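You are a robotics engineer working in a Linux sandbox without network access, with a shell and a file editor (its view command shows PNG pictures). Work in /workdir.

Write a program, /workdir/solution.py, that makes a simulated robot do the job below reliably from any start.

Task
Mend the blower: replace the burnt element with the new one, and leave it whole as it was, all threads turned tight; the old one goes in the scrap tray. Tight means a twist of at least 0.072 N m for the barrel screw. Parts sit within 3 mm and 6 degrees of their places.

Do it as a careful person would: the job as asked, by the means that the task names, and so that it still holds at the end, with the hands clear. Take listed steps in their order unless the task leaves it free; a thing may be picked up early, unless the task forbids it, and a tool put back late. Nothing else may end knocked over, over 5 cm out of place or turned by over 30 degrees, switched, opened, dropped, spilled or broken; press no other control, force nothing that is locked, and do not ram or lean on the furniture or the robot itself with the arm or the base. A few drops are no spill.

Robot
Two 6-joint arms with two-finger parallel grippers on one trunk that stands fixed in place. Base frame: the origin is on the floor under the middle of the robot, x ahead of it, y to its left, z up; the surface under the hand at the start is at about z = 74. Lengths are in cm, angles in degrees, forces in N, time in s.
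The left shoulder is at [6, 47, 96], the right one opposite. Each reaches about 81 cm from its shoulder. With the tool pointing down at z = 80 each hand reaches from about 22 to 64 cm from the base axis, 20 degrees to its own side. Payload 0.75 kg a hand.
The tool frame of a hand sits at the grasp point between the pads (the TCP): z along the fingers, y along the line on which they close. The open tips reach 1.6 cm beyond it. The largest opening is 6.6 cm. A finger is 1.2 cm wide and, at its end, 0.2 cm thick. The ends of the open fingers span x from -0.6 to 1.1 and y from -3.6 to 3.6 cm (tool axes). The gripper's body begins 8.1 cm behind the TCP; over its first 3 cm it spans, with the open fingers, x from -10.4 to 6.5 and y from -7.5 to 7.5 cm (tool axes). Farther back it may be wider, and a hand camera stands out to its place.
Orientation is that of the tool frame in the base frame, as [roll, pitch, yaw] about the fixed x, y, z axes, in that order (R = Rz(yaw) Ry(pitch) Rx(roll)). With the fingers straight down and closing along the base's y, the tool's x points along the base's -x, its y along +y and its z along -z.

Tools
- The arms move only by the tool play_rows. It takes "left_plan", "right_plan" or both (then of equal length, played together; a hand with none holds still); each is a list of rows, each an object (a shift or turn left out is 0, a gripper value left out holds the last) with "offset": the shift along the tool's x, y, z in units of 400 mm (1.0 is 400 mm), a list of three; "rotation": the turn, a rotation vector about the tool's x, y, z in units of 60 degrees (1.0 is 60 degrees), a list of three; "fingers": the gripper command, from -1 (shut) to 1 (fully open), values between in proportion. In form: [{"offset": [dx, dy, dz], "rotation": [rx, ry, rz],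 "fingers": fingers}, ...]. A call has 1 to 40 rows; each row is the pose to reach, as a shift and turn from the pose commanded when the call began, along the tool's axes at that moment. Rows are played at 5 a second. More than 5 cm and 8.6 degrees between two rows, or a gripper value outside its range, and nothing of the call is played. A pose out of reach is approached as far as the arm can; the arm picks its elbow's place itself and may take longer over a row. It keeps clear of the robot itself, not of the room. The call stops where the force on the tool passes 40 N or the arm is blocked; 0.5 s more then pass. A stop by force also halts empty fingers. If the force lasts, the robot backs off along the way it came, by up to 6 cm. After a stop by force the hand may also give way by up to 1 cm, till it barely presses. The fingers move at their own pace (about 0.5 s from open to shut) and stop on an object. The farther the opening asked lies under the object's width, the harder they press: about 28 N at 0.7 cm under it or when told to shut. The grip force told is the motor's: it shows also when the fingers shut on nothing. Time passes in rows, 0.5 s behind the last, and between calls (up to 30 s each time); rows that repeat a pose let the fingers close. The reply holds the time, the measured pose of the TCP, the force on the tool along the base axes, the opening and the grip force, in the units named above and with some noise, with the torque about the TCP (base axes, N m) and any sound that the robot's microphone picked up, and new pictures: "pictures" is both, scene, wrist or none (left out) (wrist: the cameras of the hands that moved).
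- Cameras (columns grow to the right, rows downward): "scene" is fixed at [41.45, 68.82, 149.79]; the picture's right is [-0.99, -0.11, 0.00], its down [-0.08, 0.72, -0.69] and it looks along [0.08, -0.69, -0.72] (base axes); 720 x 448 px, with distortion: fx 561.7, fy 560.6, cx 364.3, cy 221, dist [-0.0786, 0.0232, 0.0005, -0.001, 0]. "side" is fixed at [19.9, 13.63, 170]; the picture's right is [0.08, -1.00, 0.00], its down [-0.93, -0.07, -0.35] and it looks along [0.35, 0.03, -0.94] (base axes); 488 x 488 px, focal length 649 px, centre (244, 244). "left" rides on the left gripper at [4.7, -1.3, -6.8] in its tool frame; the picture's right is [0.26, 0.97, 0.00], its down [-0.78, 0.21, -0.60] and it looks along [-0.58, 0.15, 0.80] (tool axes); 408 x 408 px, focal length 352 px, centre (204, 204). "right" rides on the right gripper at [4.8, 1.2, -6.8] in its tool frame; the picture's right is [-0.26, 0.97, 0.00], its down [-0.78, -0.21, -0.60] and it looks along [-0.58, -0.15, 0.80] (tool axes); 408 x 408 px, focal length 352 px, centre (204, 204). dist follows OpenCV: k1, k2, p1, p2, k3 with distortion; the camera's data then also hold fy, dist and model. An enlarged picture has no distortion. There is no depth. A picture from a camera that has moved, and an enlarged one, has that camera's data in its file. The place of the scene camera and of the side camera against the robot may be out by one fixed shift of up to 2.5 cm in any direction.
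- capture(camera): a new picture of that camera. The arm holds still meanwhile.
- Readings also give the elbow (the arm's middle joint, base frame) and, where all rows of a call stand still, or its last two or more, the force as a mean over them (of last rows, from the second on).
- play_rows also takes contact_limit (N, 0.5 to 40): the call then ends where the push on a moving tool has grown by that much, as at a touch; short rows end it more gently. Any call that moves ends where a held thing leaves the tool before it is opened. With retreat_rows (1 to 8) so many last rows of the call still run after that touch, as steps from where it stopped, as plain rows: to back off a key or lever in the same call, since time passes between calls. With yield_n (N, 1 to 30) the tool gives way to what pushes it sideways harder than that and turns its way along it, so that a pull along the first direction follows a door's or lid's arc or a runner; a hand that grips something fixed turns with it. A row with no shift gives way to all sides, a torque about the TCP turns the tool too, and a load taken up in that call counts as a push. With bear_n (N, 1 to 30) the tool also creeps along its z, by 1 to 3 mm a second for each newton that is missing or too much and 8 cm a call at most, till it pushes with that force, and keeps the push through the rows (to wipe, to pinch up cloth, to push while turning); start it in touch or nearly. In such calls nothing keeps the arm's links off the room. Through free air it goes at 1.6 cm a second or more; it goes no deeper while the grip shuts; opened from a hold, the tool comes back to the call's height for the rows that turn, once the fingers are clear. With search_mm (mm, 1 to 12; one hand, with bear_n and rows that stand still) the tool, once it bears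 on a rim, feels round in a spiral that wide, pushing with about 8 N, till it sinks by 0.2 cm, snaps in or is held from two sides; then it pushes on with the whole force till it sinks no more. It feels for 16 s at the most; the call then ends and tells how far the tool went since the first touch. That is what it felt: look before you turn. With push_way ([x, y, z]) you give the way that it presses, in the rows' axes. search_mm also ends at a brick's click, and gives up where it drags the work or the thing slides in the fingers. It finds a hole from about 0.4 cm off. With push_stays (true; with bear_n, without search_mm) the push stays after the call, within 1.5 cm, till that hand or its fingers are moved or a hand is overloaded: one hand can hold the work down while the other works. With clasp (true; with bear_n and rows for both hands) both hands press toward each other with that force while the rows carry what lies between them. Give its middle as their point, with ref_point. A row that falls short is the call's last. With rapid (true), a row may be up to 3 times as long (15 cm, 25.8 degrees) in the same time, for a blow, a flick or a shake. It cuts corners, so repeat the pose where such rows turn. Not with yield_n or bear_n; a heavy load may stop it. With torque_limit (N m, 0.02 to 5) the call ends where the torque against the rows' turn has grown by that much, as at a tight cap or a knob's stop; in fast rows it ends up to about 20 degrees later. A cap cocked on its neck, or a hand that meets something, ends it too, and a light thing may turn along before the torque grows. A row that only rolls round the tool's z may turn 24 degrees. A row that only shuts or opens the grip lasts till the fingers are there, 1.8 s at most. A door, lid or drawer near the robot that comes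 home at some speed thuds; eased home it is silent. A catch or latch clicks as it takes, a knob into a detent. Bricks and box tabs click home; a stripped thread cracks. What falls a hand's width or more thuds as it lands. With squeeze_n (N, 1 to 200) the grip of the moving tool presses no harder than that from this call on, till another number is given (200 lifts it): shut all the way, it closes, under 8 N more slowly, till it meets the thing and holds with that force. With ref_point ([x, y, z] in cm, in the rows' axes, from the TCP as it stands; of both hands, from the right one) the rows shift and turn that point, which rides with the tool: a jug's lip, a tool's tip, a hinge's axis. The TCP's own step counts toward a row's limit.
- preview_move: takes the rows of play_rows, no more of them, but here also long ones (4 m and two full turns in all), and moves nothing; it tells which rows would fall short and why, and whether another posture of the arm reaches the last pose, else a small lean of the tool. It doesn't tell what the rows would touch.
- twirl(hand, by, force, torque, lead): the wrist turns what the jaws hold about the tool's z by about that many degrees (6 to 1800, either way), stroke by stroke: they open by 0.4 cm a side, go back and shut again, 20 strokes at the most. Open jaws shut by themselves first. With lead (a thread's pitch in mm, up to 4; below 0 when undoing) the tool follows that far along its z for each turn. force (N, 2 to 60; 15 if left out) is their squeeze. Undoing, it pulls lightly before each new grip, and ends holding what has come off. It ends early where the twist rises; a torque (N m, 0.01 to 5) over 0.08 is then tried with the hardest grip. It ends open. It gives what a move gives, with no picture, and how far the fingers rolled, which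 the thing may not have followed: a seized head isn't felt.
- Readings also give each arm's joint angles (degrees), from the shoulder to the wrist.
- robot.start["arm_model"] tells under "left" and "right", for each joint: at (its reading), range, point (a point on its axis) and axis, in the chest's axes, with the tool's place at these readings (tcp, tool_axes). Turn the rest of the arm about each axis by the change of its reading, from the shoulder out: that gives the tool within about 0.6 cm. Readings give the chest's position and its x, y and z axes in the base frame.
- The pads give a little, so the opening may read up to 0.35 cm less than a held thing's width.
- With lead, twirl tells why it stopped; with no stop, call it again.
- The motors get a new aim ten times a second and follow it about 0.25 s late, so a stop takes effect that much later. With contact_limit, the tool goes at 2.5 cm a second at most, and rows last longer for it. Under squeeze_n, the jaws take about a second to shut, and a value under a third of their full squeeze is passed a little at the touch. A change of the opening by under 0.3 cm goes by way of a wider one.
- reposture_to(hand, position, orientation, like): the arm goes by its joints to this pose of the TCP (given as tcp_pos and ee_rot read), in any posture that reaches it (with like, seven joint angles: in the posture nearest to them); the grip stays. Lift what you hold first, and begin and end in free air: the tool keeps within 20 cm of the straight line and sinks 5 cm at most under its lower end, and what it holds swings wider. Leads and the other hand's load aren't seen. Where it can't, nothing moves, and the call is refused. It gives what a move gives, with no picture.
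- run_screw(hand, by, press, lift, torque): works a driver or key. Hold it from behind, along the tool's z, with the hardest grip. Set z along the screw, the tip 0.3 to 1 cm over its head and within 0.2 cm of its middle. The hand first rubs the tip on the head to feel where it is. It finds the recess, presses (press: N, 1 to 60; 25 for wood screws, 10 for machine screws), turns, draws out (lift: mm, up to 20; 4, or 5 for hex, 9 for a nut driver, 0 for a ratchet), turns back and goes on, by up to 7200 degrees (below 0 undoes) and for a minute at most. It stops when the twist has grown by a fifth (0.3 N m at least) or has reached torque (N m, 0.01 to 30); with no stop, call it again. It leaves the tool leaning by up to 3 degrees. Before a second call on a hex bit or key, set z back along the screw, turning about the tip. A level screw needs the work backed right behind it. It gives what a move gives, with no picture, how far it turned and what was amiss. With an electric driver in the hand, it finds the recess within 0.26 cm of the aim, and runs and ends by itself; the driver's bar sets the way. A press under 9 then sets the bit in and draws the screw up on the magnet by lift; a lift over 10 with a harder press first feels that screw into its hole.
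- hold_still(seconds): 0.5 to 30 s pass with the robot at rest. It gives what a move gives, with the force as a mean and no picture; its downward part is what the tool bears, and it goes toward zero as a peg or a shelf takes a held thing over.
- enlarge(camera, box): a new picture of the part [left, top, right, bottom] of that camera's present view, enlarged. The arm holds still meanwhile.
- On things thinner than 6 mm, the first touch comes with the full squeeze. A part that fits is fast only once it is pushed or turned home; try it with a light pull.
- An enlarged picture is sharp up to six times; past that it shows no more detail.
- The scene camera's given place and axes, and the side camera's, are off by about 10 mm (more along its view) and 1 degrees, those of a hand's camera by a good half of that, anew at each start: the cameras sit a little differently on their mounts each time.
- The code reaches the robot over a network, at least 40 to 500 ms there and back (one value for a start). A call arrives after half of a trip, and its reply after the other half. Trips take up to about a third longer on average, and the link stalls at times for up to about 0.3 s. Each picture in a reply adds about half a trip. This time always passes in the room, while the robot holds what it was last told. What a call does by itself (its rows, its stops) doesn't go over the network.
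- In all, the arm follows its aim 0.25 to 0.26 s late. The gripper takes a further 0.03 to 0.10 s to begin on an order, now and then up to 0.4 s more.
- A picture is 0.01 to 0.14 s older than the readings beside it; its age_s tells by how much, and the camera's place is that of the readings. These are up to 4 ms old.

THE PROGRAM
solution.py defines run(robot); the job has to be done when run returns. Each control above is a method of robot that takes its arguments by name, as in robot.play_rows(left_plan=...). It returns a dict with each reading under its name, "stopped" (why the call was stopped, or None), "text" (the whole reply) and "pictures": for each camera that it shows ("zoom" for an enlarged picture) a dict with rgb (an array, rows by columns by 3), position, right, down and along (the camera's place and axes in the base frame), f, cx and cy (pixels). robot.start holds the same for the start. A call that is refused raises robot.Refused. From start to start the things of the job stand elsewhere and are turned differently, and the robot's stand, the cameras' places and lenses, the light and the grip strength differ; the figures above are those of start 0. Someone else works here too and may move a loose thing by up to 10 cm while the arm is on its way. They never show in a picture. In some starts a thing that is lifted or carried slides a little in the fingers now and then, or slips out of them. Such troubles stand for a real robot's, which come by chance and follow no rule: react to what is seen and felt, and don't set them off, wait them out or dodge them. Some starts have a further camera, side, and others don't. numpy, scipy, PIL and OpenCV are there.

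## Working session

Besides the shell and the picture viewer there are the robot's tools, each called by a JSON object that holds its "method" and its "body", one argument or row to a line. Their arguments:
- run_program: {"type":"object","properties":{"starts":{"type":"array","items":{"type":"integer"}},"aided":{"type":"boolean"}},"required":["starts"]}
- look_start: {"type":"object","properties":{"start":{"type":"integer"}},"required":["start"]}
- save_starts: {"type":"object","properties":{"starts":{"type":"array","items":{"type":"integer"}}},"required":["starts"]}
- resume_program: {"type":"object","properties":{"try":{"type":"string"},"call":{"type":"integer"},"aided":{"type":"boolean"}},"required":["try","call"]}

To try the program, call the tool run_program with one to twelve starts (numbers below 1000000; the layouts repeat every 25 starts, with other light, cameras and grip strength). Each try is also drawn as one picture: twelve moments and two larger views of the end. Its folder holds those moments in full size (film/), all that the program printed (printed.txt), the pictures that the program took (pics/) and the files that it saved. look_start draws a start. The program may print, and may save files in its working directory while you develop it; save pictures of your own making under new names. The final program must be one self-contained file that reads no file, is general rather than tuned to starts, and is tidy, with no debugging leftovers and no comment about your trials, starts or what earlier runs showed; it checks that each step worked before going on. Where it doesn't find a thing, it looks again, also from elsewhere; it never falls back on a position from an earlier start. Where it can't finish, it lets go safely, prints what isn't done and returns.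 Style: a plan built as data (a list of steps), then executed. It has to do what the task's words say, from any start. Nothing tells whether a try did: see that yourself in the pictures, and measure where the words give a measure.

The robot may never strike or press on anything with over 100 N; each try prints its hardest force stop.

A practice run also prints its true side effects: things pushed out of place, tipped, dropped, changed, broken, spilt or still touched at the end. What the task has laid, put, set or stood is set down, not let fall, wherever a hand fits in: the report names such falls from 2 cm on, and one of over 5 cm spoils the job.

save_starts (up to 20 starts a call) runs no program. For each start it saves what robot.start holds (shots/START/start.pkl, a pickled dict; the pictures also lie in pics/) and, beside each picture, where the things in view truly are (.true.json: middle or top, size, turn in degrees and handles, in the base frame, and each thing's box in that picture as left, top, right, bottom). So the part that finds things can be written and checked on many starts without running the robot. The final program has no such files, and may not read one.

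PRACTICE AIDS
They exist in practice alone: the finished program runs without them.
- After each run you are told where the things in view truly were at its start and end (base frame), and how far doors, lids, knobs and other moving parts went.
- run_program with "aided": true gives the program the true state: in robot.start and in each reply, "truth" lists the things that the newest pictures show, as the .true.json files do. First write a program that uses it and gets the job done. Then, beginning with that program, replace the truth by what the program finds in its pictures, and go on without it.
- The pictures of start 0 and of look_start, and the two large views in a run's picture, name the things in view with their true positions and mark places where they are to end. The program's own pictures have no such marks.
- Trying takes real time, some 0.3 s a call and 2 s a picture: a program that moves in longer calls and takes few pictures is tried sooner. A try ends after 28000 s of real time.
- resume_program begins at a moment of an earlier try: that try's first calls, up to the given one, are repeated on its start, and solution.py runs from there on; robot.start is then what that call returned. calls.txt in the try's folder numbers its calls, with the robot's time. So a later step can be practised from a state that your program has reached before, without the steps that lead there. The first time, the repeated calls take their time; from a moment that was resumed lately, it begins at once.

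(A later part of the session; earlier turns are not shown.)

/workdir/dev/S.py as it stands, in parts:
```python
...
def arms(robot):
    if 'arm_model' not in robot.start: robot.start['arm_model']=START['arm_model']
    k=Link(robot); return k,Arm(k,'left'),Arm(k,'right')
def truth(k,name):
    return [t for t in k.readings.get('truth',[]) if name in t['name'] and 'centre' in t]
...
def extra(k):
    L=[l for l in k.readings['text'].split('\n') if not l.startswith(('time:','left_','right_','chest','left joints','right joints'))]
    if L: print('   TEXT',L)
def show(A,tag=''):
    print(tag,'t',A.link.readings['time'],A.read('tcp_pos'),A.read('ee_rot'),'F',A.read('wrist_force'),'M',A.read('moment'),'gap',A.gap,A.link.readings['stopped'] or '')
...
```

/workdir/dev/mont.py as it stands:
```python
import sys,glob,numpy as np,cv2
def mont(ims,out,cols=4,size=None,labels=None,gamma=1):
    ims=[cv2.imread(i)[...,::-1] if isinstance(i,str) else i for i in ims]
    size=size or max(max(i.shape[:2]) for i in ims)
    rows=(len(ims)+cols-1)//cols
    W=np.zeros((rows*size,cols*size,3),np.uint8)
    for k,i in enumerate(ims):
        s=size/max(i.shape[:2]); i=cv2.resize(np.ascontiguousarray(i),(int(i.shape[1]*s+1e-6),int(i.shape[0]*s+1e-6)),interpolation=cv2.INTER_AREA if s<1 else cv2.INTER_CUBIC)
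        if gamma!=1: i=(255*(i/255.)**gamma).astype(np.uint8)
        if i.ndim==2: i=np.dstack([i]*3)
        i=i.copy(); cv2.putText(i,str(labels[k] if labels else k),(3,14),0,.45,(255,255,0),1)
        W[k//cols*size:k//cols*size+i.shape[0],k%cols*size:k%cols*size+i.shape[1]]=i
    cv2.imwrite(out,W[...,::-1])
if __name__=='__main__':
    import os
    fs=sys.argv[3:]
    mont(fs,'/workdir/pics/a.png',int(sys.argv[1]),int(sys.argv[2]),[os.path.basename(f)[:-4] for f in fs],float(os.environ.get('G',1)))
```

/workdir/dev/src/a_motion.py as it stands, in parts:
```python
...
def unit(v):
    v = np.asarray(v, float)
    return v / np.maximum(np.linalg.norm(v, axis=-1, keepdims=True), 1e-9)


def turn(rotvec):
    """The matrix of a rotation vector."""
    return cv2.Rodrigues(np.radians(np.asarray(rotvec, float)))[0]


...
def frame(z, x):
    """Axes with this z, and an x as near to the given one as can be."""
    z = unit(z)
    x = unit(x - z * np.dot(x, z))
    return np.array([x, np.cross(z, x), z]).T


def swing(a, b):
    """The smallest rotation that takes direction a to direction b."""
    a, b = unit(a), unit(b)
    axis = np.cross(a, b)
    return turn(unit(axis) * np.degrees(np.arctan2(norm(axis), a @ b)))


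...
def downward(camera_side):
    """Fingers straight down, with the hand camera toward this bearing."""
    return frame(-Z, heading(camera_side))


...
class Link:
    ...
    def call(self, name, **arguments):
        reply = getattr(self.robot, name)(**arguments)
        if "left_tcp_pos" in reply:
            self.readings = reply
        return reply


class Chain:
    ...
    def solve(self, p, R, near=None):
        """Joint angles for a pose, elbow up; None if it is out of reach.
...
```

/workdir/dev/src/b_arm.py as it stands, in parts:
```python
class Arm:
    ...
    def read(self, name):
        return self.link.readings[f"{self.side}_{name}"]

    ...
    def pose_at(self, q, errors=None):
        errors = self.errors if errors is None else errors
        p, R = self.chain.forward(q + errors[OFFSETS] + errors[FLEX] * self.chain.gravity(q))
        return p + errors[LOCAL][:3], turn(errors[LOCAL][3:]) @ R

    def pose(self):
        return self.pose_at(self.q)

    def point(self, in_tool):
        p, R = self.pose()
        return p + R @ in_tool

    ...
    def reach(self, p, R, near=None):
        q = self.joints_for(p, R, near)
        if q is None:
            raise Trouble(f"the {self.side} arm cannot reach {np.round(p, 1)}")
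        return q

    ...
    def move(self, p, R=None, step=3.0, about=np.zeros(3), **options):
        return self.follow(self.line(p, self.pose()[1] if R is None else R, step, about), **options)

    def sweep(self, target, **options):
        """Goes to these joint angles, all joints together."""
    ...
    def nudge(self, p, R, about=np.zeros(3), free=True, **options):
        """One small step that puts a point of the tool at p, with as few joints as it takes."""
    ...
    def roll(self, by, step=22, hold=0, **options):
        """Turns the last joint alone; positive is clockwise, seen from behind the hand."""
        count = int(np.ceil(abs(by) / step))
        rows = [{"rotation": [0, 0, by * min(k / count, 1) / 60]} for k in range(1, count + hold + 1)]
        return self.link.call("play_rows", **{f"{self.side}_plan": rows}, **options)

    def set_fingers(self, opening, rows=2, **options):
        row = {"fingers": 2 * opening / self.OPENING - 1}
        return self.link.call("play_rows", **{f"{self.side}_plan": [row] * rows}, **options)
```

```bash
cd /workdir; tail -1 runs/043_start0/calls.txt; cat runs/008_start0/solution.py | head -40; cat > solution.py <<'EOF'
import sys,os; sys.path.insert(0,'/workdir/dev')
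from S import *
def drv(k):
    t=truth(k,'driver')
    if t: print('   drv',t[0]['centre'],t[0]['handles'],t[0]['tilt'],t[0]['foot_top_z'])
def run(robot):
    k,L,R=arms(robot)
    H=vec(33.5,8,92.); az=unit(vec(27.5,55,0))
    Q=frame(-Z,az)@swing(Z,vec(.043,-.05,1))
    L.move(vec(34.2,12,107),L.pose()[1]); L.sweep(L.reach(vec(34.2,9.5,104),Q)); L.go(vec(34.17,9.48,94.44),Q)
    G=frame(az,-Z)
    R.sweep(R.reach(H-9*az,G,vec(63,34,104,0,-48,0))); R.go(H-3*az,G); R.go(H,G)
    R.set_fingers(0,5,squeeze_n=200,pictures='both'); show(R); drv(k)
    L.set_fingers(6.6,3); L.move(vec(34.2,9.5,108),Q); L.move(vec(40,24,106),downward(180))
    G=downward(90)
    R.sweep(R.reach(vec(34,.6,95),G)); R.go(vec(34,.6,79),G); R.move(vec(34,.5,76.6),G,step=.6); R.set_fingers(6.6,3,pictures='both'); drv(k); extra(k)
    R.move(vec(34,.6,90),G); R.sweep(R.reach(vec(30,-25,105),downward(180)))
    G=turn([1.5,1.5,0])@downward(180)
    L.go(vec(45.13,24.6,98),G); k.call('capture',camera='left')
EOF
```

```text
357 476.3 s play_rows
import sys,os; sys.path.insert(0,'/workdir/dev')
from lib0 import *
def run(robot):
    b=Bot(robot); h='left'
    b.move(h,[45.5,24.3,101],down(0)); 
    b.move(h,[52,46,101]); b.move(h,[52,46,79]); b.show(h); brief(b,['nozzle'])
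    b.move(h,[52,46,76.3],step=.3,contact_limit=8,pictures='both'); b.show(h); extra(b); brief(b,['nozzle'])
    b.cmd[h]=b.pose(h)
    b.move(h,fingers=1,hold=2,pictures='wrist');b.show(h); brief(b,['nozzle'])
    b.move(h,[52,46,84],down(0),pictures='wrist'); b.move(h,[50,40,100]); 
    b.goto(h,[45.6,24.3,97],down(0),it=1); b.call('capture',camera=h)
    b.goto(h,[45.6,24.3,89.6],down(0),it=1); b.show(h)
    b.move(h,fingers=-1,hold=5,squeeze_n=20,pictures='wrist'); b.show(h); extra(b)
    p=b.cmd[h][0]
    for dz in (.6,1.2,2,4,8,11):
        b.move(h,p+[0,0,dz],step=.5,pictures='both' if dz in(1.2,8) else 'none'); b.show(h); extra(b); brief(b,['guard','screw'])
    b.move(h,[44,56,101]); b.move(h,[44,56,83]); b.show(h)
    b.move(h,[44,56,79.5],step=.3,contact_limit=8,pictures='both'); b.show(h); extra(b); brief(b,['guard'])
    b.cmd[h]=b.pose(h)
    b.move(h,fingers=1,hold=2,pictures='wrist');b.show(h); brief(b,['guard'])
    b.move(h,[44,56,101],down(0),pictures='wrist')
    b.move(h,[44,24,98],down(0),pictures='both'); brief(b)
    zoom_at(b,'scene',robot.start['pictures']['scene'],[45.5,24,87],100)
    b.move(h,[32,30,108],down(0),pictures='both')
    zoom_at(b,'scene',robot.start['pictures']['scene'],[45.5,24,87],100)
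    zoom_at(b,'side',Cam and b.call('capture',camera='side')['pictures']['side'],[45.5,24,87],90)
```

{"method": "resume_program", "body": {
  "try": "runs/043_start0",
  "call": 357,
  "aided": true
}}

```text
start 0: the program ran to its end; ended at 519 s after 21 calls; force stops 0; side effects: none; picture: runs/044_start0/film.png
truly, at the start (base frame, cm): steel barrel middle [45.5, 24.0, 88.1], turned -90.0 degrees; heat guard middle [45.5, 24.0, 87.3], turned -90.0 degrees; new element middle [54.9, 2.4, 76.1], turned -71.0 degrees; nozzle middle [45.5, 24.0, 93.5], turned -90.0 degrees; scrap tray top [51.0, -6.0, 75.3], turned -90.0 degrees; cross screwdriver middle [34.0, 0.0, 76.4], turned 90.0 degrees; hand blower middle [49.2, 24.0, 79.8], turned -90.0 degrees; blower kit board middle [44.0, 24.0, 74.9], turned -90.0 degrees; scrap tray middle [51.0, -6.0, 76.3], turned -90.0 degrees
truly, at the end (base frame, cm): ceramic diffuser middle [45.5, 24.0, 90.4], turned -90.0 degrees; steel barrel middle [45.5, 24.0, 88.1], turned -90.0 degrees; new element middle [54.9, 2.4, 76.1], turned -71.0 degrees; barrel screw middle [45.5, 27.1, 84.9], turned -79.0 degrees; barrel screw middle [45.5, 20.9, 84.9], turned -72.0 degrees; nozzle middle [52.9, 45.4, 77.1], turned -90.0 degrees; scrap tray top [51.0, -6.0, 75.3], turned -90.0 degrees; hand blower middle [49.3, 24.0, 79.8], turned -90.0 degrees; blower kit board middle [44.0, 24.0, 74.9], turned -90.0 degrees; cross screwdriver middle [33.8, 0.0, 76.4], turned 89.0 degrees; scrap tray middle [51.0, -6.0, 76.3], turned -90.0 degrees; blower leaflet middle [80.6, 15.7, 87.3], turned -108.0 degrees
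 t 491.9 [33.46, 8.08, 91.86] [104.0, 89.8, 167.5] F [-4.2, -6.6, 2.7] M [0.32, -0.12, -0.07] gap 2.21 
   drv [33.5, 8.5, 91.5] [[33.6, 8.5, 97.1]] 89 [81.2, 101.7]
   drv [33.8, 0.0, 76.4] [[33.8, -5.6, 76.4]] 0 [74.9, 78.0]
```

```bash
cd /workdir; tail -1 runs/044_start0/calls.txt; cat >> dev/S.py <<'EOF'
def cal0(L):
    L.errors[OFFSETS]=[0.3,0.45,-2.2,0,-2.1,0.4]
    G=turn([1.5,1.5,0])@downward(180); tip=vec(0,.05,12.85); S=vec(45.13,27.69,85.3)+[.09,.08,0]
    q=L.chain.solve(S-G@tip,G); p,R=L.pose_at(q); L.errors[18:21]=vec(45.5,27.1,85.2)-p-R@tip
    return L.errors[18:21],R[:,2]
def tr(k,*names):
    out=[]
    for n in names:
        for t in truth(k,n): out.append('%s %s y%s t%s'%(t['name'].split()[-1][:4],t['centre'],t['yaw'],t['tilt']))
    print('    ','; '.join(out),(k.readings['stopped'] or '')[:60],[l for l in k.readings['text'].split('\n') if 'heard' in l] or '')
EOF
cat > solution.py <<'EOF'
import sys,os; sys.path.insert(0,'/workdir/dev')
from S import *
def run(robot):
    k,L,R=arms(robot); print(cal0(L))
    G=downward(180); N=('barrel','diffuser','sleeve','burnt','hand blower')
    L.go(vec(45.5,24,95),G); L.go(vec(45.25,24,90.6),G,within=.08); k.call('capture',camera='left')
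    L.set_fingers(0,6,squeeze_n=15,pictures='wrist'); show(L); tr(k,*N)
    p=L.pose()[0]
    for dz in (.4,.8,1.3,2,3,4.5,6,7.5,9):
        L.nudge(p+[0,0,dz],G,pictures='both' if dz in (1.3,4.5,9) else 'wrist'); print(L.pose()[0],L.read('wrist_force'),end=''); tr(k,*N)
    k.call('enlarge',camera='scene',box=[320,200,440,340])
EOF
```

```text
378 518.9 s capture
```

{"method": "resume_program", "body": {
  "try": "runs/044_start0",
  "call": 378,
  "aided": true
}}

```text
start 0: the program ran to its end; ended at 534 s after 17 calls; force stops 0; side effects: bl barrel is still touched; picture: runs/045_start0/film.png
truly, at the start (base frame, cm): steel barrel middle [45.5, 24.0, 88.1], turned -90.0 degrees; heat guard middle [45.5, 24.0, 87.3], turned -90.0 degrees; new element middle [54.9, 2.4, 76.1], turned -71.0 degrees; nozzle middle [45.5, 24.0, 93.5], turned -90.0 degrees; scrap tray top [51.0, -6.0, 75.3], turned -90.0 degrees; cross screwdriver middle [34.0, 0.0, 76.4], turned 90.0 degrees; hand blower middle [49.2, 24.0, 79.8], turned -90.0 degrees; blower kit board middle [44.0, 24.0, 74.9], turned -90.0 degrees; scrap tray middle [51.0, -6.0, 76.3], turned -90.0 degrees
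truly, at the end (base frame, cm): mica sleeve middle [45.6, 24.0, 87.3], turned -90.0 degrees; ceramic diffuser middle [45.6, 24.0, 90.4], turned -90.0 degrees; steel barrel middle [45.6, 24.0, 97.2], turned -90.0 degrees; new element middle [54.9, 2.4, 76.1], turned -71.0 degrees; barrel screw middle [45.6, 26.9, 93.5], turned -79.0 degrees; barrel screw middle [45.7, 20.7, 93.5], turned -72.0 degrees; nozzle middle [52.9, 45.4, 77.1], turned -90.0 degrees; scrap tray top [51.0, -6.0, 75.3], turned -90.0 degrees; hand blower middle [49.3, 24.0, 79.8], turned -90.0 degrees; blower kit board middle [44.0, 24.0, 74.9], turned -90.0 degrees; cross screwdriver middle [33.8, 0.0, 76.4], turned 89.0 degrees; scrap tray middle [51.0, -6.0, 76.3], turned -90.0 degrees; blower leaflet middle [80.6, 15.7, 87.3], turned -108.0 degrees
(array([-1.88,  0.69, -0.88]), array([ 0.03, -0.  , -1.  ]))
 t 526.6 [45.69, 24.38, 90.79] [178.2, -3.5, -179.8] F [7.1, -3.6, -0.4] M [0.13, 0.23, -0.01] gap 3.22 
     barr [45.5, 24.0, 88.2] y-90.0 t0; scre [45.5, 27.1, 84.9] y-79.0 t0; scre [45.5, 20.9, 84.9] y-72.0 t0; diff [45.5, 24.0, 90.4] y-90.0 t0; blow [49.3, 24.0, 79.8] y-90.0 t0  
[45.27 23.98 90.66] [0.5, -0.7, -4.1]     barr [45.5, 24.0, 88.3] y-90.0 t0; scre [45.5, 27.1, 84.9] y-79.0 t0; scre [45.5, 20.9, 84.9] y-72.0 t0; diff [45.5, 24.0, 90.4] y-90.0 t0; blow [49.3, 24.0, 79.8] y-90.0 t0  
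[45.21 24.01 91.22] [1.4, -2.0, -7.1]     barr [45.5, 24.1, 88.8] y-90.0 t0; scre [45.5, 27.1, 85.1] y-79.0 t0; scre [45.5, 20.9, 85.1] y-72.0 t0; diff [45.5, 24.0, 90.4] y-89.0 t0; blow [49.3, 24.0, 79.8] y-90.0 t0  
[45.23 23.98 91.84] [1.0, -1.2, -6.3]     barr [45.5, 24.0, 89.5] y-90.0 t0; scre [45.6, 27.0, 85.7] y-79.0 t0; scre [45.6, 20.8, 85.7] y-72.0 t0; diff [45.5, 24.0, 90.4] y-89.0 t0; blow [49.3, 24.0, 79.8] y-90.0 t0  
[45.35 23.9  92.74] [7.1, -4.4, -3.8]     barr [45.6, 23.9, 90.4] y-90.0 t0; scre [45.6, 26.9, 86.6] y-79.0 t0; scre [45.7, 20.7, 86.6] y-72.0 t0; diff [45.6, 24.0, 90.4] y-90.0 t0; blow [49.3, 24.0, 79.8] y-90.0 t0  
[45.28 23.98 93.6 ] [1.8, 0.3, -7.7]     barr [45.6, 24.0, 91.2] y-90.0 t0; scre [45.6, 27.0, 87.4] y-79.0 t0; scre [45.7, 20.8, 87.5] y-72.0 t0; diff [45.6, 24.0, 90.4] y-90.0 t0; slee [45.6, 24.0, 87.3] y-90.0 t0; blow [49.3, 24.0, 79.8] y-90.0 t0  
[45.27 24.02 95.01] [1.0, 0.0, -6.5]     barr [45.6, 24.0, 92.6] y-90.0 t0; scre [45.6, 27.0, 88.8] y-79.0 t0; scre [45.7, 20.8, 88.9] y-72.0 t0; diff [45.6, 24.0, 90.5] y-90.0 t0; slee [45.6, 24.0, 87.3] y-90.0 t0; blow [49.3, 24.0, 79.8] y-90.0 t0  
[45.18 24.07 96.51] [2.0, -1.4, -6.8]     barr [45.6, 24.1, 94.1] y-91.0 t1; scre [45.6, 27.0, 90.3] y-79.0 t1; scre [45.6, 20.8, 90.4] y-72.0 t1; diff [45.6, 24.0, 90.4] y-90.0 t0; slee [45.6, 24.0, 87.3] y-90.0 t0; blow [49.3, 24.0, 79.8] y-90.0 t0  
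[45.25 24.11 98.2 ] [2.0, -1.0, -6.8]     barr [45.7, 24.1, 95.8] y-90.0 t1; scre [45.7, 27.0, 92.0] y-79.0 t1; scre [45.7, 20.8, 92.0] y-72.0 t1; diff [45.6, 24.0, 90.4] y-90.0 t0; slee [45.6, 24.0, 87.3] y-90.0 t0; blow [49.3, 24.0, 79.8] y-90.0 t0  
[45.16 24.03 99.68] [2.3, -0.6, -5.6]     barr [45.6, 24.0, 97.2] y-90.0 t1; scre [45.6, 26.9, 93.5] y-79.0 t1; scre [45.7, 20.7, 93.5] y-72.0 t1; diff [45.6, 24.0, 90.4] y-90.0 t0; slee [45.6, 24.0, 87.3] y-90.0 t0; blow [49.3, 24.0, 79.8] y-90.0 t0
```

```bash
cd /workdir; ls runs/045_start0/pics/*.png | xargs -n1 basename | tr '\n' ' '; F=($(ls runs/045_start0/pics/*left.png)); python3 dev/mont.py 3 500 ${F[0]} ${F[1]} ${F[5]} ${F[7]} ${F[10]} runs/045_start0/pics/*zoom.png
```

```text
434_left.png 440_left.png 441_left.png 443_left.png 444_left.png 445_left.png 445_scene.png 446_left.png 447_left.png 448_left.png 448_scene.png 449_left.png 450_left.png 451_left.png 451_scene.png 452_zoom.png 
```

View /workdir/pics/a.png

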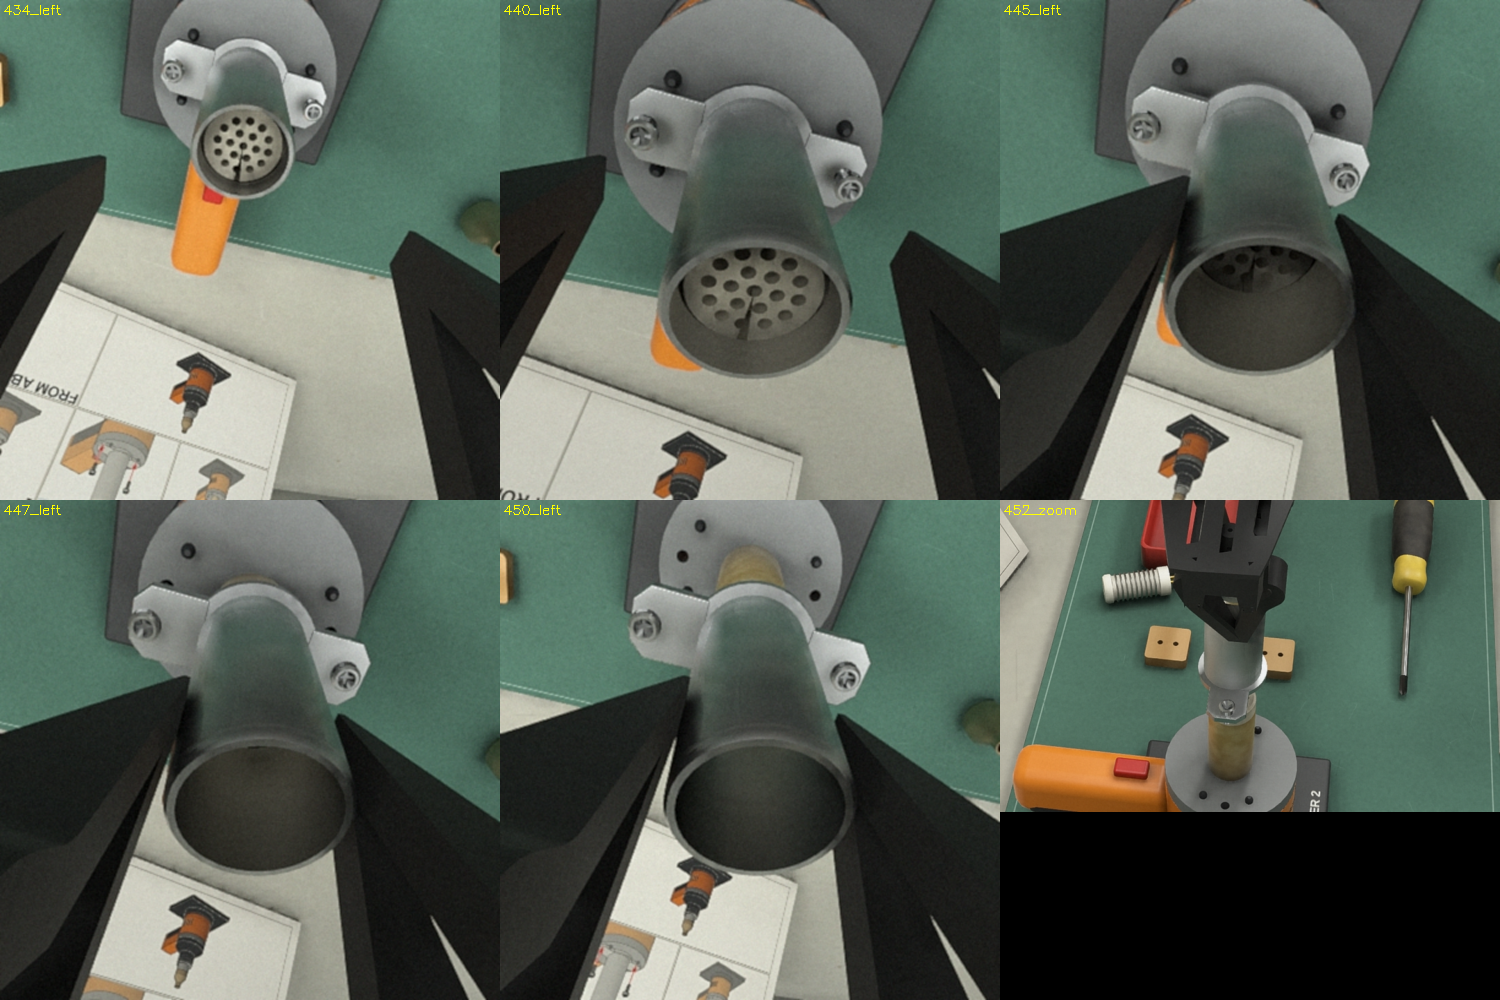

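```bash
cd /workdir; tail -1 runs/045_start0/calls.txt; cat > solution.py <<'EOF'
import sys,os; sys.path.insert(0,'/workdir/dev')
from S import *
def run(robot):
    k,L,R=arms(robot); cal0(L)
    G=downward(180); N=('barrel',)
    L.move(vec(45.25,24,101),G); L.move(vec(44,42,101),G); L.go(vec(44,42,84),G)
    for z in (83,82.4,82,81.6,81.2,80.9):
        L.nudge(vec(44,42,z),G,pictures='wrist',free=z>81.5); print(L.pose()[0],L.read('wrist_force'),end=''); tr(k,*N)
    L.set_fingers(6.6,3,pictures='both'); tr(k,*N)
    L.move(vec(44,42,88),G,pictures='wrist'); tr(k,*N)
    L.move(vec(44,42,97),G); L.go(vec(45.25,24,97),G); k.call('capture',camera='left')
    L.go(vec(45.25,24,92.5),G); k.call('capture',camera='left')
    k.call('enlarge',camera='scene',box=[340,250,410,340])
    L.go(vec(45.3,24,88.6),G,within=.08); k.call('capture',camera='left')
    N=('diffuser','sleeve','burnt')
    L.set_fingers(0,8,squeeze_n=4,pictures='wrist'); show(L); tr(k,*N); print(L.read('grasp_force'))
    p=L.pose()[0]
    for dz in (.6,1.3,2,3,4.5,6,7.5):
        L.nudge(p+[0,0,dz],G,pictures='both' if dz in (1.3,4.5,7.5) else 'wrist'); print(L.pose()[0],L.read('wrist_force'),end=''); tr(k,*N)
    k.call('enlarge',camera='scene',box=[340,230,410,340])
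EOF
```

```text
395 534.3 s enlarge
```

{"method": "resume_program", "body": {
  "try": "runs/045_start0",
  "call": 395,
  "aided": true
}}

```text
start 0: the program ran to its end; ended at 565 s after 30 calls; force stops 0; side effects: bl sleeve is still touched; picture: runs/046_start0/film.png
truly, at the start (base frame, cm): steel barrel middle [45.5, 24.0, 88.1], turned -90.0 degrees; heat guard middle [45.5, 24.0, 87.3], turned -90.0 degrees; new element middle [54.9, 2.4, 76.1], turned -71.0 degrees; nozzle middle [45.5, 24.0, 93.5], turned -90.0 degrees; scrap tray top [51.0, -6.0, 75.3], turned -90.0 degrees; cross screwdriver middle [34.0, 0.0, 76.4], turned 90.0 degrees; hand blower middle [49.2, 24.0, 79.8], turned -90.0 degrees; blower kit board middle [44.0, 24.0, 74.9], turned -90.0 degrees; scrap tray middle [51.0, -6.0, 76.3], turned -90.0 degrees
truly, at the end (base frame, cm): mica sleeve middle [45.6, 24.0, 94.8], turned -90.0 degrees; ceramic diffuser middle [45.7, 24.0, 97.9], turned -91.0 degrees; steel barrel middle [43.7, 41.7, 78.6], turned -90.0 degrees; new element middle [54.9, 2.4, 76.1], turned -71.0 degrees; barrel screw middle [43.7, 44.7, 75.7], turned -79.0 degrees; barrel screw middle [43.4, 38.8, 75.6], turned -72.0 degrees; nozzle middle [52.9, 45.4, 77.1], turned -90.0 degrees; burnt element middle [45.5, 24.0, 86.6], turned -90.0 degrees; scrap tray top [51.0, -6.0, 75.3], turned -90.0 degrees; hand blower middle [49.3, 24.0, 79.8], turned -90.0 degrees; blower kit board middle [44.0, 24.0, 74.9], turned -90.0 degrees; cross screwdriver middle [33.8, 0.0, 76.4], turned 89.0 degrees; scrap tray middle [51.0, -6.0, 76.3], turned -90.0 degrees; blower leaflet middle [80.6, 15.7, 87.3], turned -108.0 degrees
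[44.06 42.   83.14] [1.8, 0.1, 3.8]     barr [43.8, 41.7, 80.9] y-90.0 t1; scre [43.8, 44.7, 77.1] y-79.0 t1; scre [43.8, 38.5, 77.1] y-72.0 t1  
[44.01 42.03 82.32] [0.8, 0.0, 2.6]     barr [43.8, 41.7, 80.0] y-90.0 t1; scre [43.7, 44.7, 76.3] y-79.0 t1; scre [43.7, 38.5, 76.3] y-72.0 t1  
[44.04 42.03 81.98] [0.5, -0.7, 3.3]     barr [43.8, 41.7, 79.7] y-90.0 t1; scre [43.7, 44.7, 75.9] y-79.0 t1; scre [43.8, 38.5, 76.0] y-72.0 t1  
[44.09 42.01 81.49] [1.5, -0.1, 2.7]     barr [43.8, 41.7, 79.2] y-90.0 t1; scre [43.7, 44.7, 75.7] y-79.0 t0; scre [43.8, 38.5, 75.7] y-72.0 t0  
[43.95 42.04 81.18] [1.7, 0.2, 3.5]     barr [43.7, 41.7, 78.9] y-90.0 t1; scre [43.7, 44.7, 75.7] y-79.0 t0; scre [43.5, 38.6, 75.7] y-74.0 t25  
[43.98 41.97 80.93] [1.2, -0.7, 4.7]     barr [43.7, 41.7, 78.7] y-90.0 t1; scre [43.7, 44.7, 75.7] y-79.0 t0; scre [43.5, 38.8, 75.6] y-69.0 t43  
     barr [43.7, 41.7, 78.6] y-90.0 t0; scre [43.7, 44.7, 75.7] y-79.0 t0; scre [43.4, 38.8, 75.6] y-72.0 t49  
     barr [43.7, 41.7, 78.6] y-90.0 t0; scre [43.7, 44.7, 75.7] y-79.0 t0; scre [43.4, 38.8, 75.6] y-72.0 t49  
 t 559.0 [45.64, 24.38, 88.69] [178.1, -3.4, -179.8] F [4.8, -3.8, 0.6] M [-0.06, -0.03, 0.05] gap 2.76 
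     diff [45.6, 24.0, 90.5] y-90.0 t0; slee [45.5, 24.0, 87.3] y-89.0 t0  
2.8
[45.23 23.94 88.93] [1.7, -1.5, -7.0]     diff [45.5, 24.0, 90.9] y-91.0 t0; slee [45.5, 24.0, 87.8] y-90.0 t0  
[45.21 23.94 89.75] [1.9, -0.7, -6.5]     diff [45.6, 24.0, 91.7] y-91.0 t0; slee [45.5, 24.0, 88.6] y-90.0 t0; elem [45.5, 24.0, 86.6] y-90.0 t0  
[45.22 23.97 90.51] [0.7, -2.1, -7.3]     diff [45.6, 24.0, 92.5] y-91.0 t0; slee [45.5, 24.0, 89.3] y-90.0 t0; elem [45.5, 24.0, 86.6] y-90.0 t0  
[45.23 23.95 91.38] [0.6, -1.6, -6.8]     diff [45.6, 24.0, 93.3] y-91.0 t0; slee [45.6, 24.0, 90.2] y-90.0 t0; elem [45.5, 24.0, 86.6] y-90.0 t0  
[45.17 24.   93.15] [0.6, -1.7, -6.4]     diff [45.6, 24.0, 95.1] y-91.0 t0; slee [45.5, 24.0, 91.9] y-90.0 t0; elem [45.5, 24.0, 86.6] y-90.0 t0  
[45.21 23.99 94.52] [1.6, -1.1, -6.2]     diff [45.7, 24.0, 96.4] y-91.0 t0; slee [45.6, 24.0, 93.3] y-90.0 t0; elem [45.5, 24.0, 86.6] y-90.0 t0  
[45.19 24.01 96.01] [2.0, -0.1, -5.5]     diff [45.7, 24.0, 97.9] y-91.0 t0; slee [45.6, 24.0, 94.8] y-90.0 t0; elem [45.5, 24.0, 86.6] y-90.0 t0
```

```bash
cd /workdir; ls runs/046_start0/pics/*.png | xargs -n1 basename | tr '\n' ' '; F=($(ls runs/046_start0/pics/*left.png)); python3 dev/mont.py 4 400 ${F[6]} ${F[7]} ${F[8]} ${F[9]} ${F[10]} ${F[11]} ${F[14]} ${F[16]} ${F[17]} ${F[18]} runs/046_start0/pics/*zoom.png
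```

```text
453_zoom.png 458_left.png 459_left.png 460_left.png 461_left.png 462_left.png 463_left.png 464_left.png 464_scene.png 465_left.png 468_left.png 470_left.png 471_zoom.png 474_left.png 475_left.png 476_left.png 477_left.png 477_scene.png 478_left.png 479_left.png 480_left.png 480_scene.png 481_left.png 482_left.png 482_scene.png 483_zoom.png 
```

View /workdir/pics/a.png

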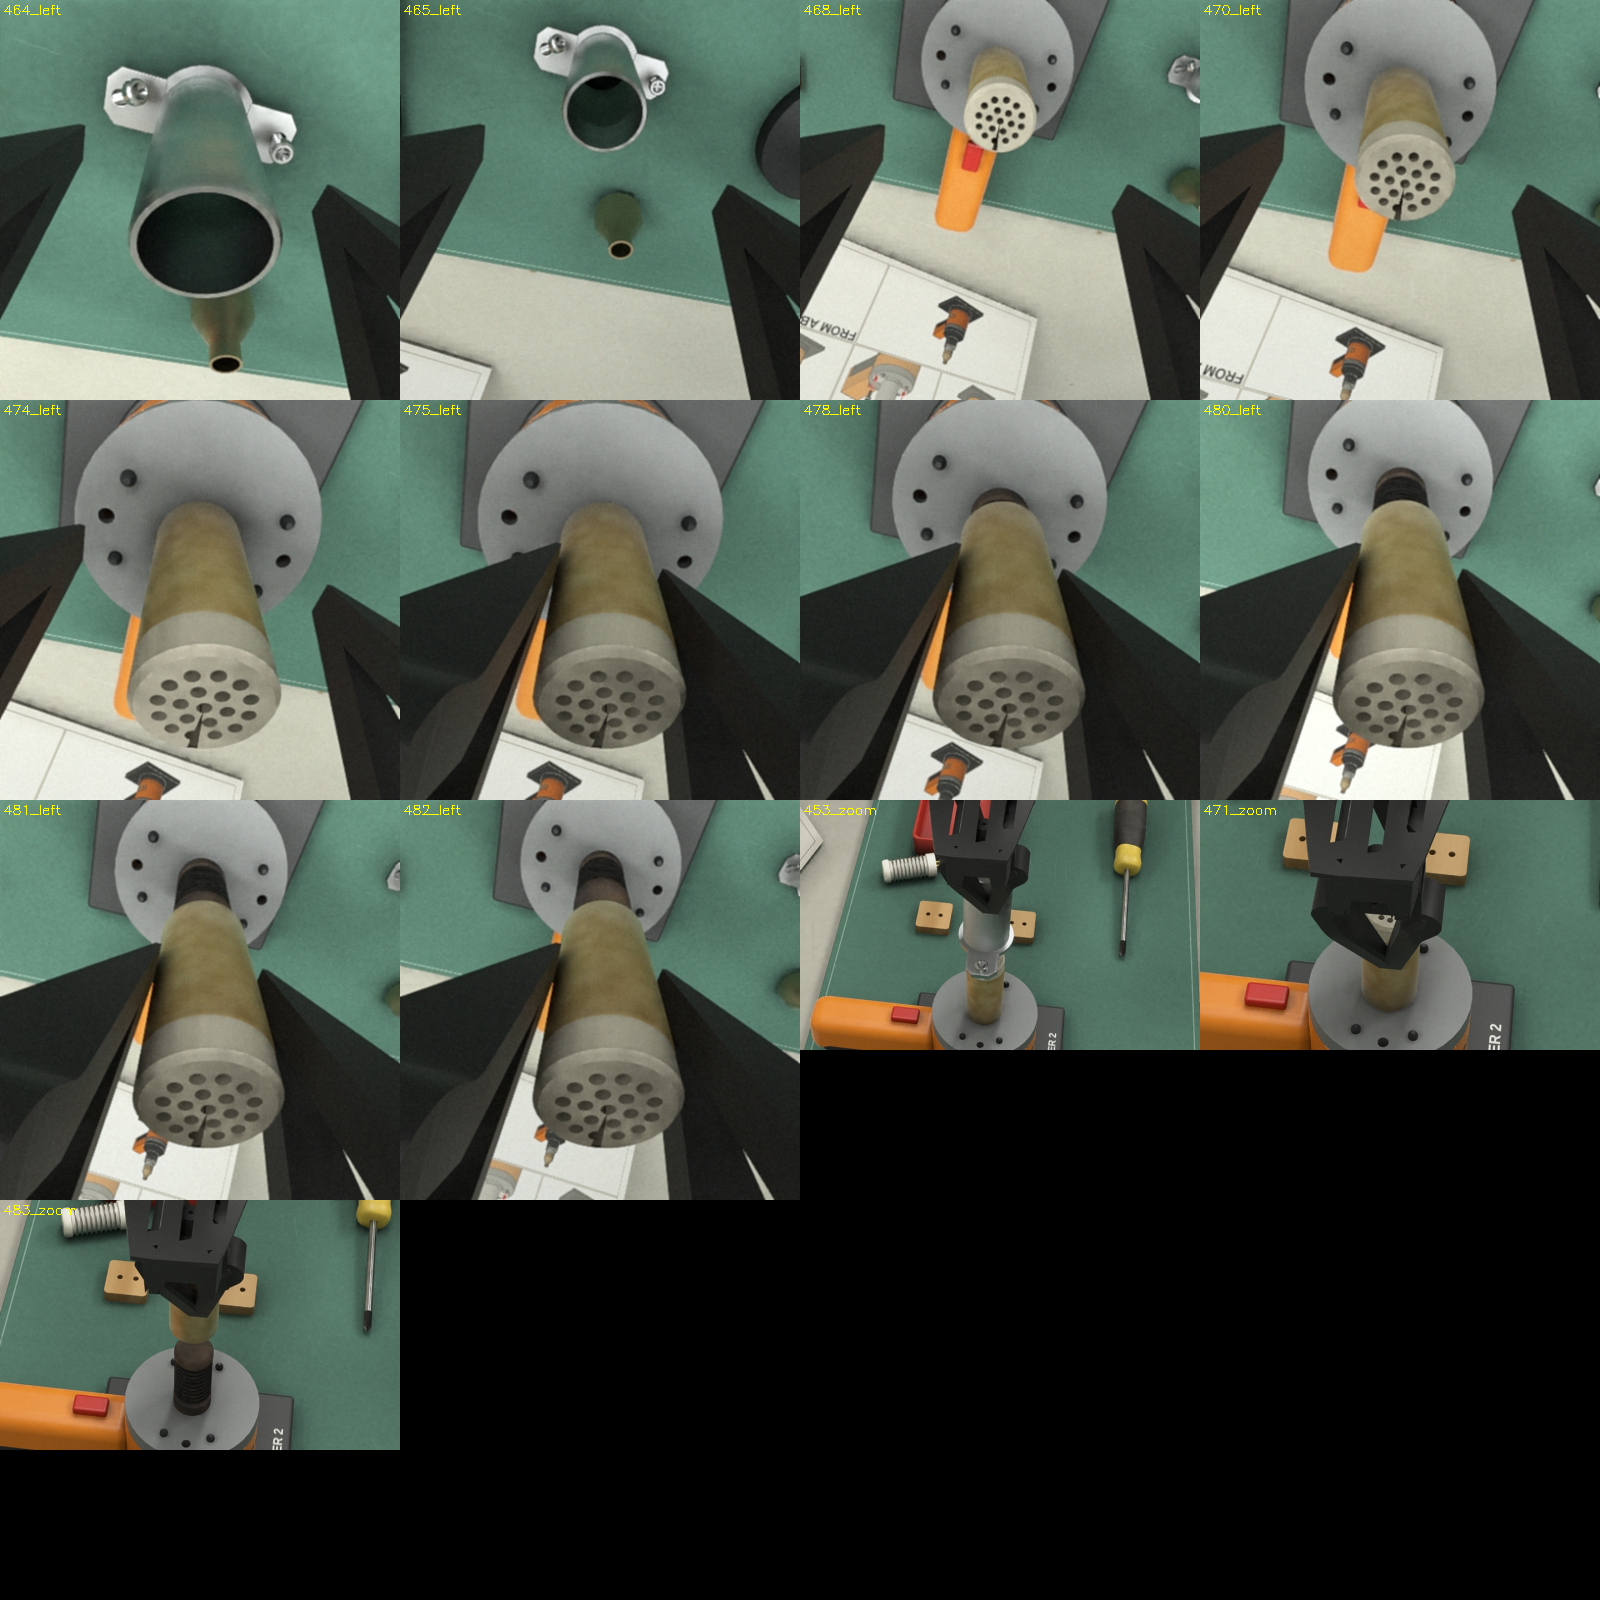

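```bash
cd /workdir; tail -1 runs/046_start0/calls.txt; cat > solution.py <<'EOF'
import sys,os; sys.path.insert(0,'/workdir/dev')
from S import *
def run(robot):
    k,L,R=arms(robot); cal0(L)
    G=downward(180); N=('diffuser','sleeve')
    L.move(vec(52,36,96),G); L.go(vec(52,36,81),G)
    for z in (80,79.5,79.1,78.8):
        L.nudge(vec(52,36,z),G,pictures='wrist',free=z>79.5); print(L.pose()[0],L.read('wrist_force'),end=''); tr(k,*N)
    L.set_fingers(6.6,3,pictures='wrist'); tr(k,*N)
    L.move(vec(52,36,86),G,pictures='wrist'); tr(k,*N)
    L.move(vec(52,36,95),G); L.go(vec(45.25,24,95),G); k.call('capture',camera='left')
    L.go(vec(45.25,24,91),G); k.call('capture',camera='left')
    L.go(vec(45.3,24,88.3),G,within=.08); k.call('capture',camera='left')
    N=('burnt','hand blower')
    L.set_fingers(0,8,squeeze_n=25,pictures='wrist'); show(L); tr(k,*N); print(truth(k,'burnt'))
    p=L.pose()[0]
    for dz in (.3,.6,.9,1.3,2,4):
        L.nudge(p+[0,0,dz],G,pictures='wrist',free=False); print(L.pose()[0],L.read('wrist_force'),end=''); tr(k,*N)
    L.go(p+[0,-4.5,4],G); k.call('capture',camera='left'); k.call('enlarge',camera='scene',box=[340,230,410,340])
    L.go(p+[-5,-3,4],G); k.call('capture',camera='left')
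EOF
```

```text
425 564.9 s enlarge
```

{"method": "resume_program", "body": {
  "try": "runs/046_start0",
  "call": 425,
  "aided": true
}}

```text
start 0: the program ran to its end; ended at 593 s after 30 calls; force stops 0; side effects: bl burnt is still touched; picture: runs/047_start0/film.png
truly, at the start (base frame, cm): steel barrel middle [45.5, 24.0, 88.1], turned -90.0 degrees; heat guard middle [45.5, 24.0, 87.3], turned -90.0 degrees; new element middle [54.9, 2.4, 76.1], turned -71.0 degrees; nozzle middle [45.5, 24.0, 93.5], turned -90.0 degrees; scrap tray top [51.0, -6.0, 75.3], turned -90.0 degrees; cross screwdriver middle [34.0, 0.0, 76.4], turned 90.0 degrees; hand blower middle [49.2, 24.0, 79.8], turned -90.0 degrees; blower kit board middle [44.0, 24.0, 74.9], turned -90.0 degrees; scrap tray middle [51.0, -6.0, 76.3], turned -90.0 degrees
truly, at the end (base frame, cm): mica sleeve middle [51.9, 35.8, 77.8], turned -89.0 degrees; ceramic diffuser middle [51.9, 35.8, 80.9], turned -90.0 degrees; steel barrel middle [43.7, 41.7, 78.6], turned -90.0 degrees; new element middle [54.9, 2.4, 76.1], turned -71.0 degrees; barrel screw middle [43.7, 44.7, 75.7], turned -79.0 degrees; barrel screw middle [43.4, 38.8, 75.6], turned -72.0 degrees; nozzle middle [52.9, 45.4, 77.1], turned -90.0 degrees; burnt element middle [40.7, 21.2, 90.4], turned -90.0 degrees; scrap tray top [51.0, -6.0, 75.3], turned -90.0 degrees; hand blower middle [49.3, 24.0, 79.8], turned -90.0 degrees; blower kit board middle [44.0, 24.0, 74.9], turned -90.0 degrees; cross screwdriver middle [33.8, 0.0, 76.4], turned 89.0 degrees; scrap tray middle [51.0, -6.0, 76.3], turned -90.0 degrees; blower leaflet middle [80.6, 15.7, 87.3], turned -108.0 degrees
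[52.01 35.97 80.06] [2.7, -0.5, 3.9]     diff [52.1, 35.8, 82.1] y-91.0 t1; slee [52.0, 35.8, 78.9] y-89.0 t1  
[52.04 35.97 79.52] [1.0, 0.6, 3.3]     diff [52.1, 35.8, 81.6] y-91.0 t1; slee [52.0, 35.8, 78.4] y-89.0 t1  
[52.07 35.97 79.03] [2.2, -0.2, 3.4]     diff [52.2, 35.8, 81.1] y-91.0 t1; slee [52.0, 35.8, 77.9] y-89.0 t1  
[51.95 35.92 78.71] [-5.1, 1.6, 2.8]     diff [52.0, 35.7, 81.0] y-91.0 t0; slee [51.9, 35.8, 77.8] y-89.0 t0  
     diff [51.9, 35.8, 80.9] y-90.0 t0; slee [51.9, 35.8, 77.8] y-89.0 t0  
     diff [51.9, 35.8, 80.9] y-90.0 t0; slee [51.9, 35.8, 77.8] y-89.0 t0  
 t 584.7 [45.83, 24.36, 88.31] [178.4, -3.2, 179.6] F [-2.5, 2.0, 3.3] M [-0.08, 0.17, -0.02] gap 2.16 
     elem [45.5, 24.0, 86.6] y-90.0 t0; blow [49.3, 24.0, 79.8] y-90.0 t0  
[{'name': 'burnt element', 'centre': [45.5, 24.0, 86.6], 'size': [2.3, 2.3, 6.1], 'yaw': -90.0, 'tilt': 0, 'foot_top_z': [83.5, 89.6]}]
[45.43 23.94 88.35] [0.0, 0.3, -5.0]     elem [45.5, 24.0, 86.8] y-90.0 t0; blow [49.3, 24.0, 79.8] y-90.0 t0  ['heard: pop']
[45.44 23.92 88.59] [3.2, -0.4, -7.4]     elem [45.5, 24.0, 87.1] y-90.0 t0; blow [49.3, 24.0, 79.8] y-90.0 t0  
[45.49 23.95 89.13] [4.6, -1.9, -5.6]     elem [45.6, 24.0, 87.6] y-90.0 t0; blow [49.3, 24.0, 79.8] y-90.0 t0  
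[45.45 24.11 89.4 ] [1.2, -1.0, -7.4]     elem [45.5, 24.2, 87.9] y-90.0 t1; blow [49.3, 24.0, 79.8] y-90.0 t0  
[45.33 23.8  90.12] [3.7, -1.7, -5.6]     elem [45.5, 23.9, 88.6] y-90.0 t0; blow [49.3, 24.0, 79.8] y-90.0 t0  
[45.42 24.01 92.09] [1.1, -1.6, -5.1]     elem [45.6, 24.0, 90.5] y-90.0 t0; blow [49.3, 24.0, 79.8] y-90.0 t0
```

```bash
cd /workdir; ls runs/047_start0/pics/*.png | xargs -n1 basename | tr '\n' ' '; F=($(ls runs/047_start0/pics/*left.png)); python3 dev/mont.py 4 400 ${F[5]} ${F[6]} ${F[7]} ${F[9]} ${F[15]} ${F[16]} ${F[17]} $(ls runs/047_start0/pics/*zoom.png | tail -1)
```

```text
486_zoom.png 489_left.png 490_left.png 491_left.png 492_left.png 493_left.png 494_left.png 498_left.png 500_left.png 503_left.png 504_left.png 505_left.png 506_left.png 507_left.png 508_left.png 509_left.png 510_left.png 513_left.png 514_zoom.png 517_left.png 
```

View /workdir/pics/a.png

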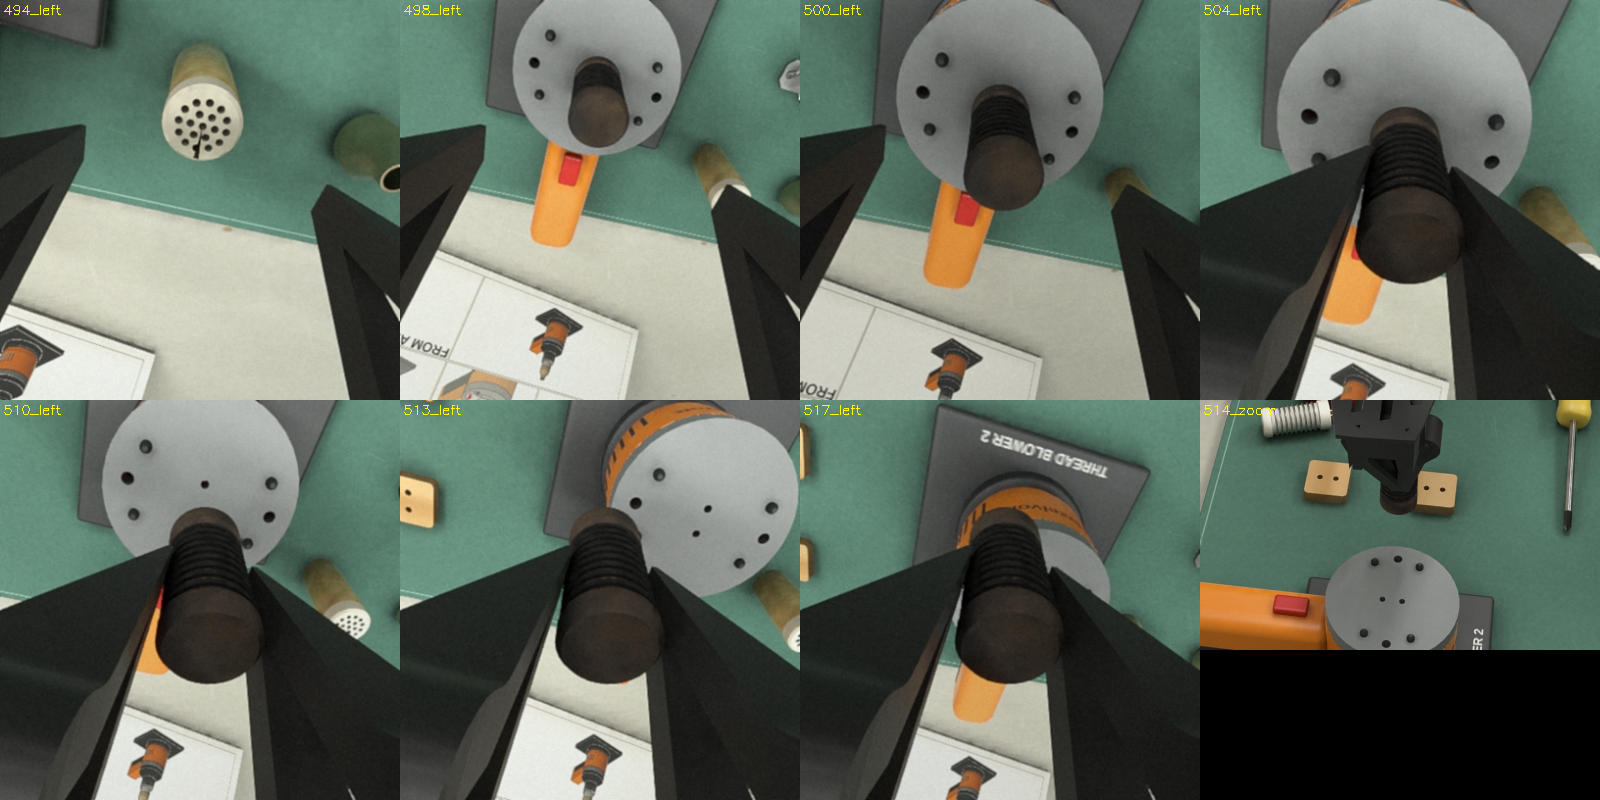

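```bash
cd /workdir; tail -1 runs/047_start0/calls.txt; cat > solution.py <<'EOF'
import sys,os; sys.path.insert(0,'/workdir/dev')
from S import *
def run(robot):
    k,L,R=arms(robot); cal0(L)
    G=downward(180); N=('burnt',); tip=vec(0,0,4.6)
    P=vec(45.37,23.98,88.1)+G@tip
    L.move(P+[0,0,2],G,about=tip)
    for dx,dy,a in ((0,0,0),(.1,0,0),(-.12,0,0),(0,.1,0),(0,-.12,0),(.22,0,0),(0,.22,0),(0,0,7),(0,0,14),(0,0,180)):
        Q=turn([0,0,a])@G; d=vec(dx,dy,0)
        if a==180: L.roll(-180)
        L.go(P+d+[0,0,1.3],Q,tip,.05); print((dx,dy,a),L.point(tip)-P,end=' ')
        for z in (.9,.6,.3,0,-.3):
            L.nudge(P+d+[0,0,z],Q,tip,free=z>.7,pictures='wrist' if z<0 else 'none'); print('%.2f'%(L.point(tip)-P)[2],'pop' if 'heard' in k.readings['text'] else '',end=' ')
        print(L.read('wrist_force')[2],end=''); tr(k,*N)
        L.move(L.point(tip)+[0,0,2],Q,about=tip,step=.5); extra(k)
EOF
```

```text
455 592.5 s capture
```

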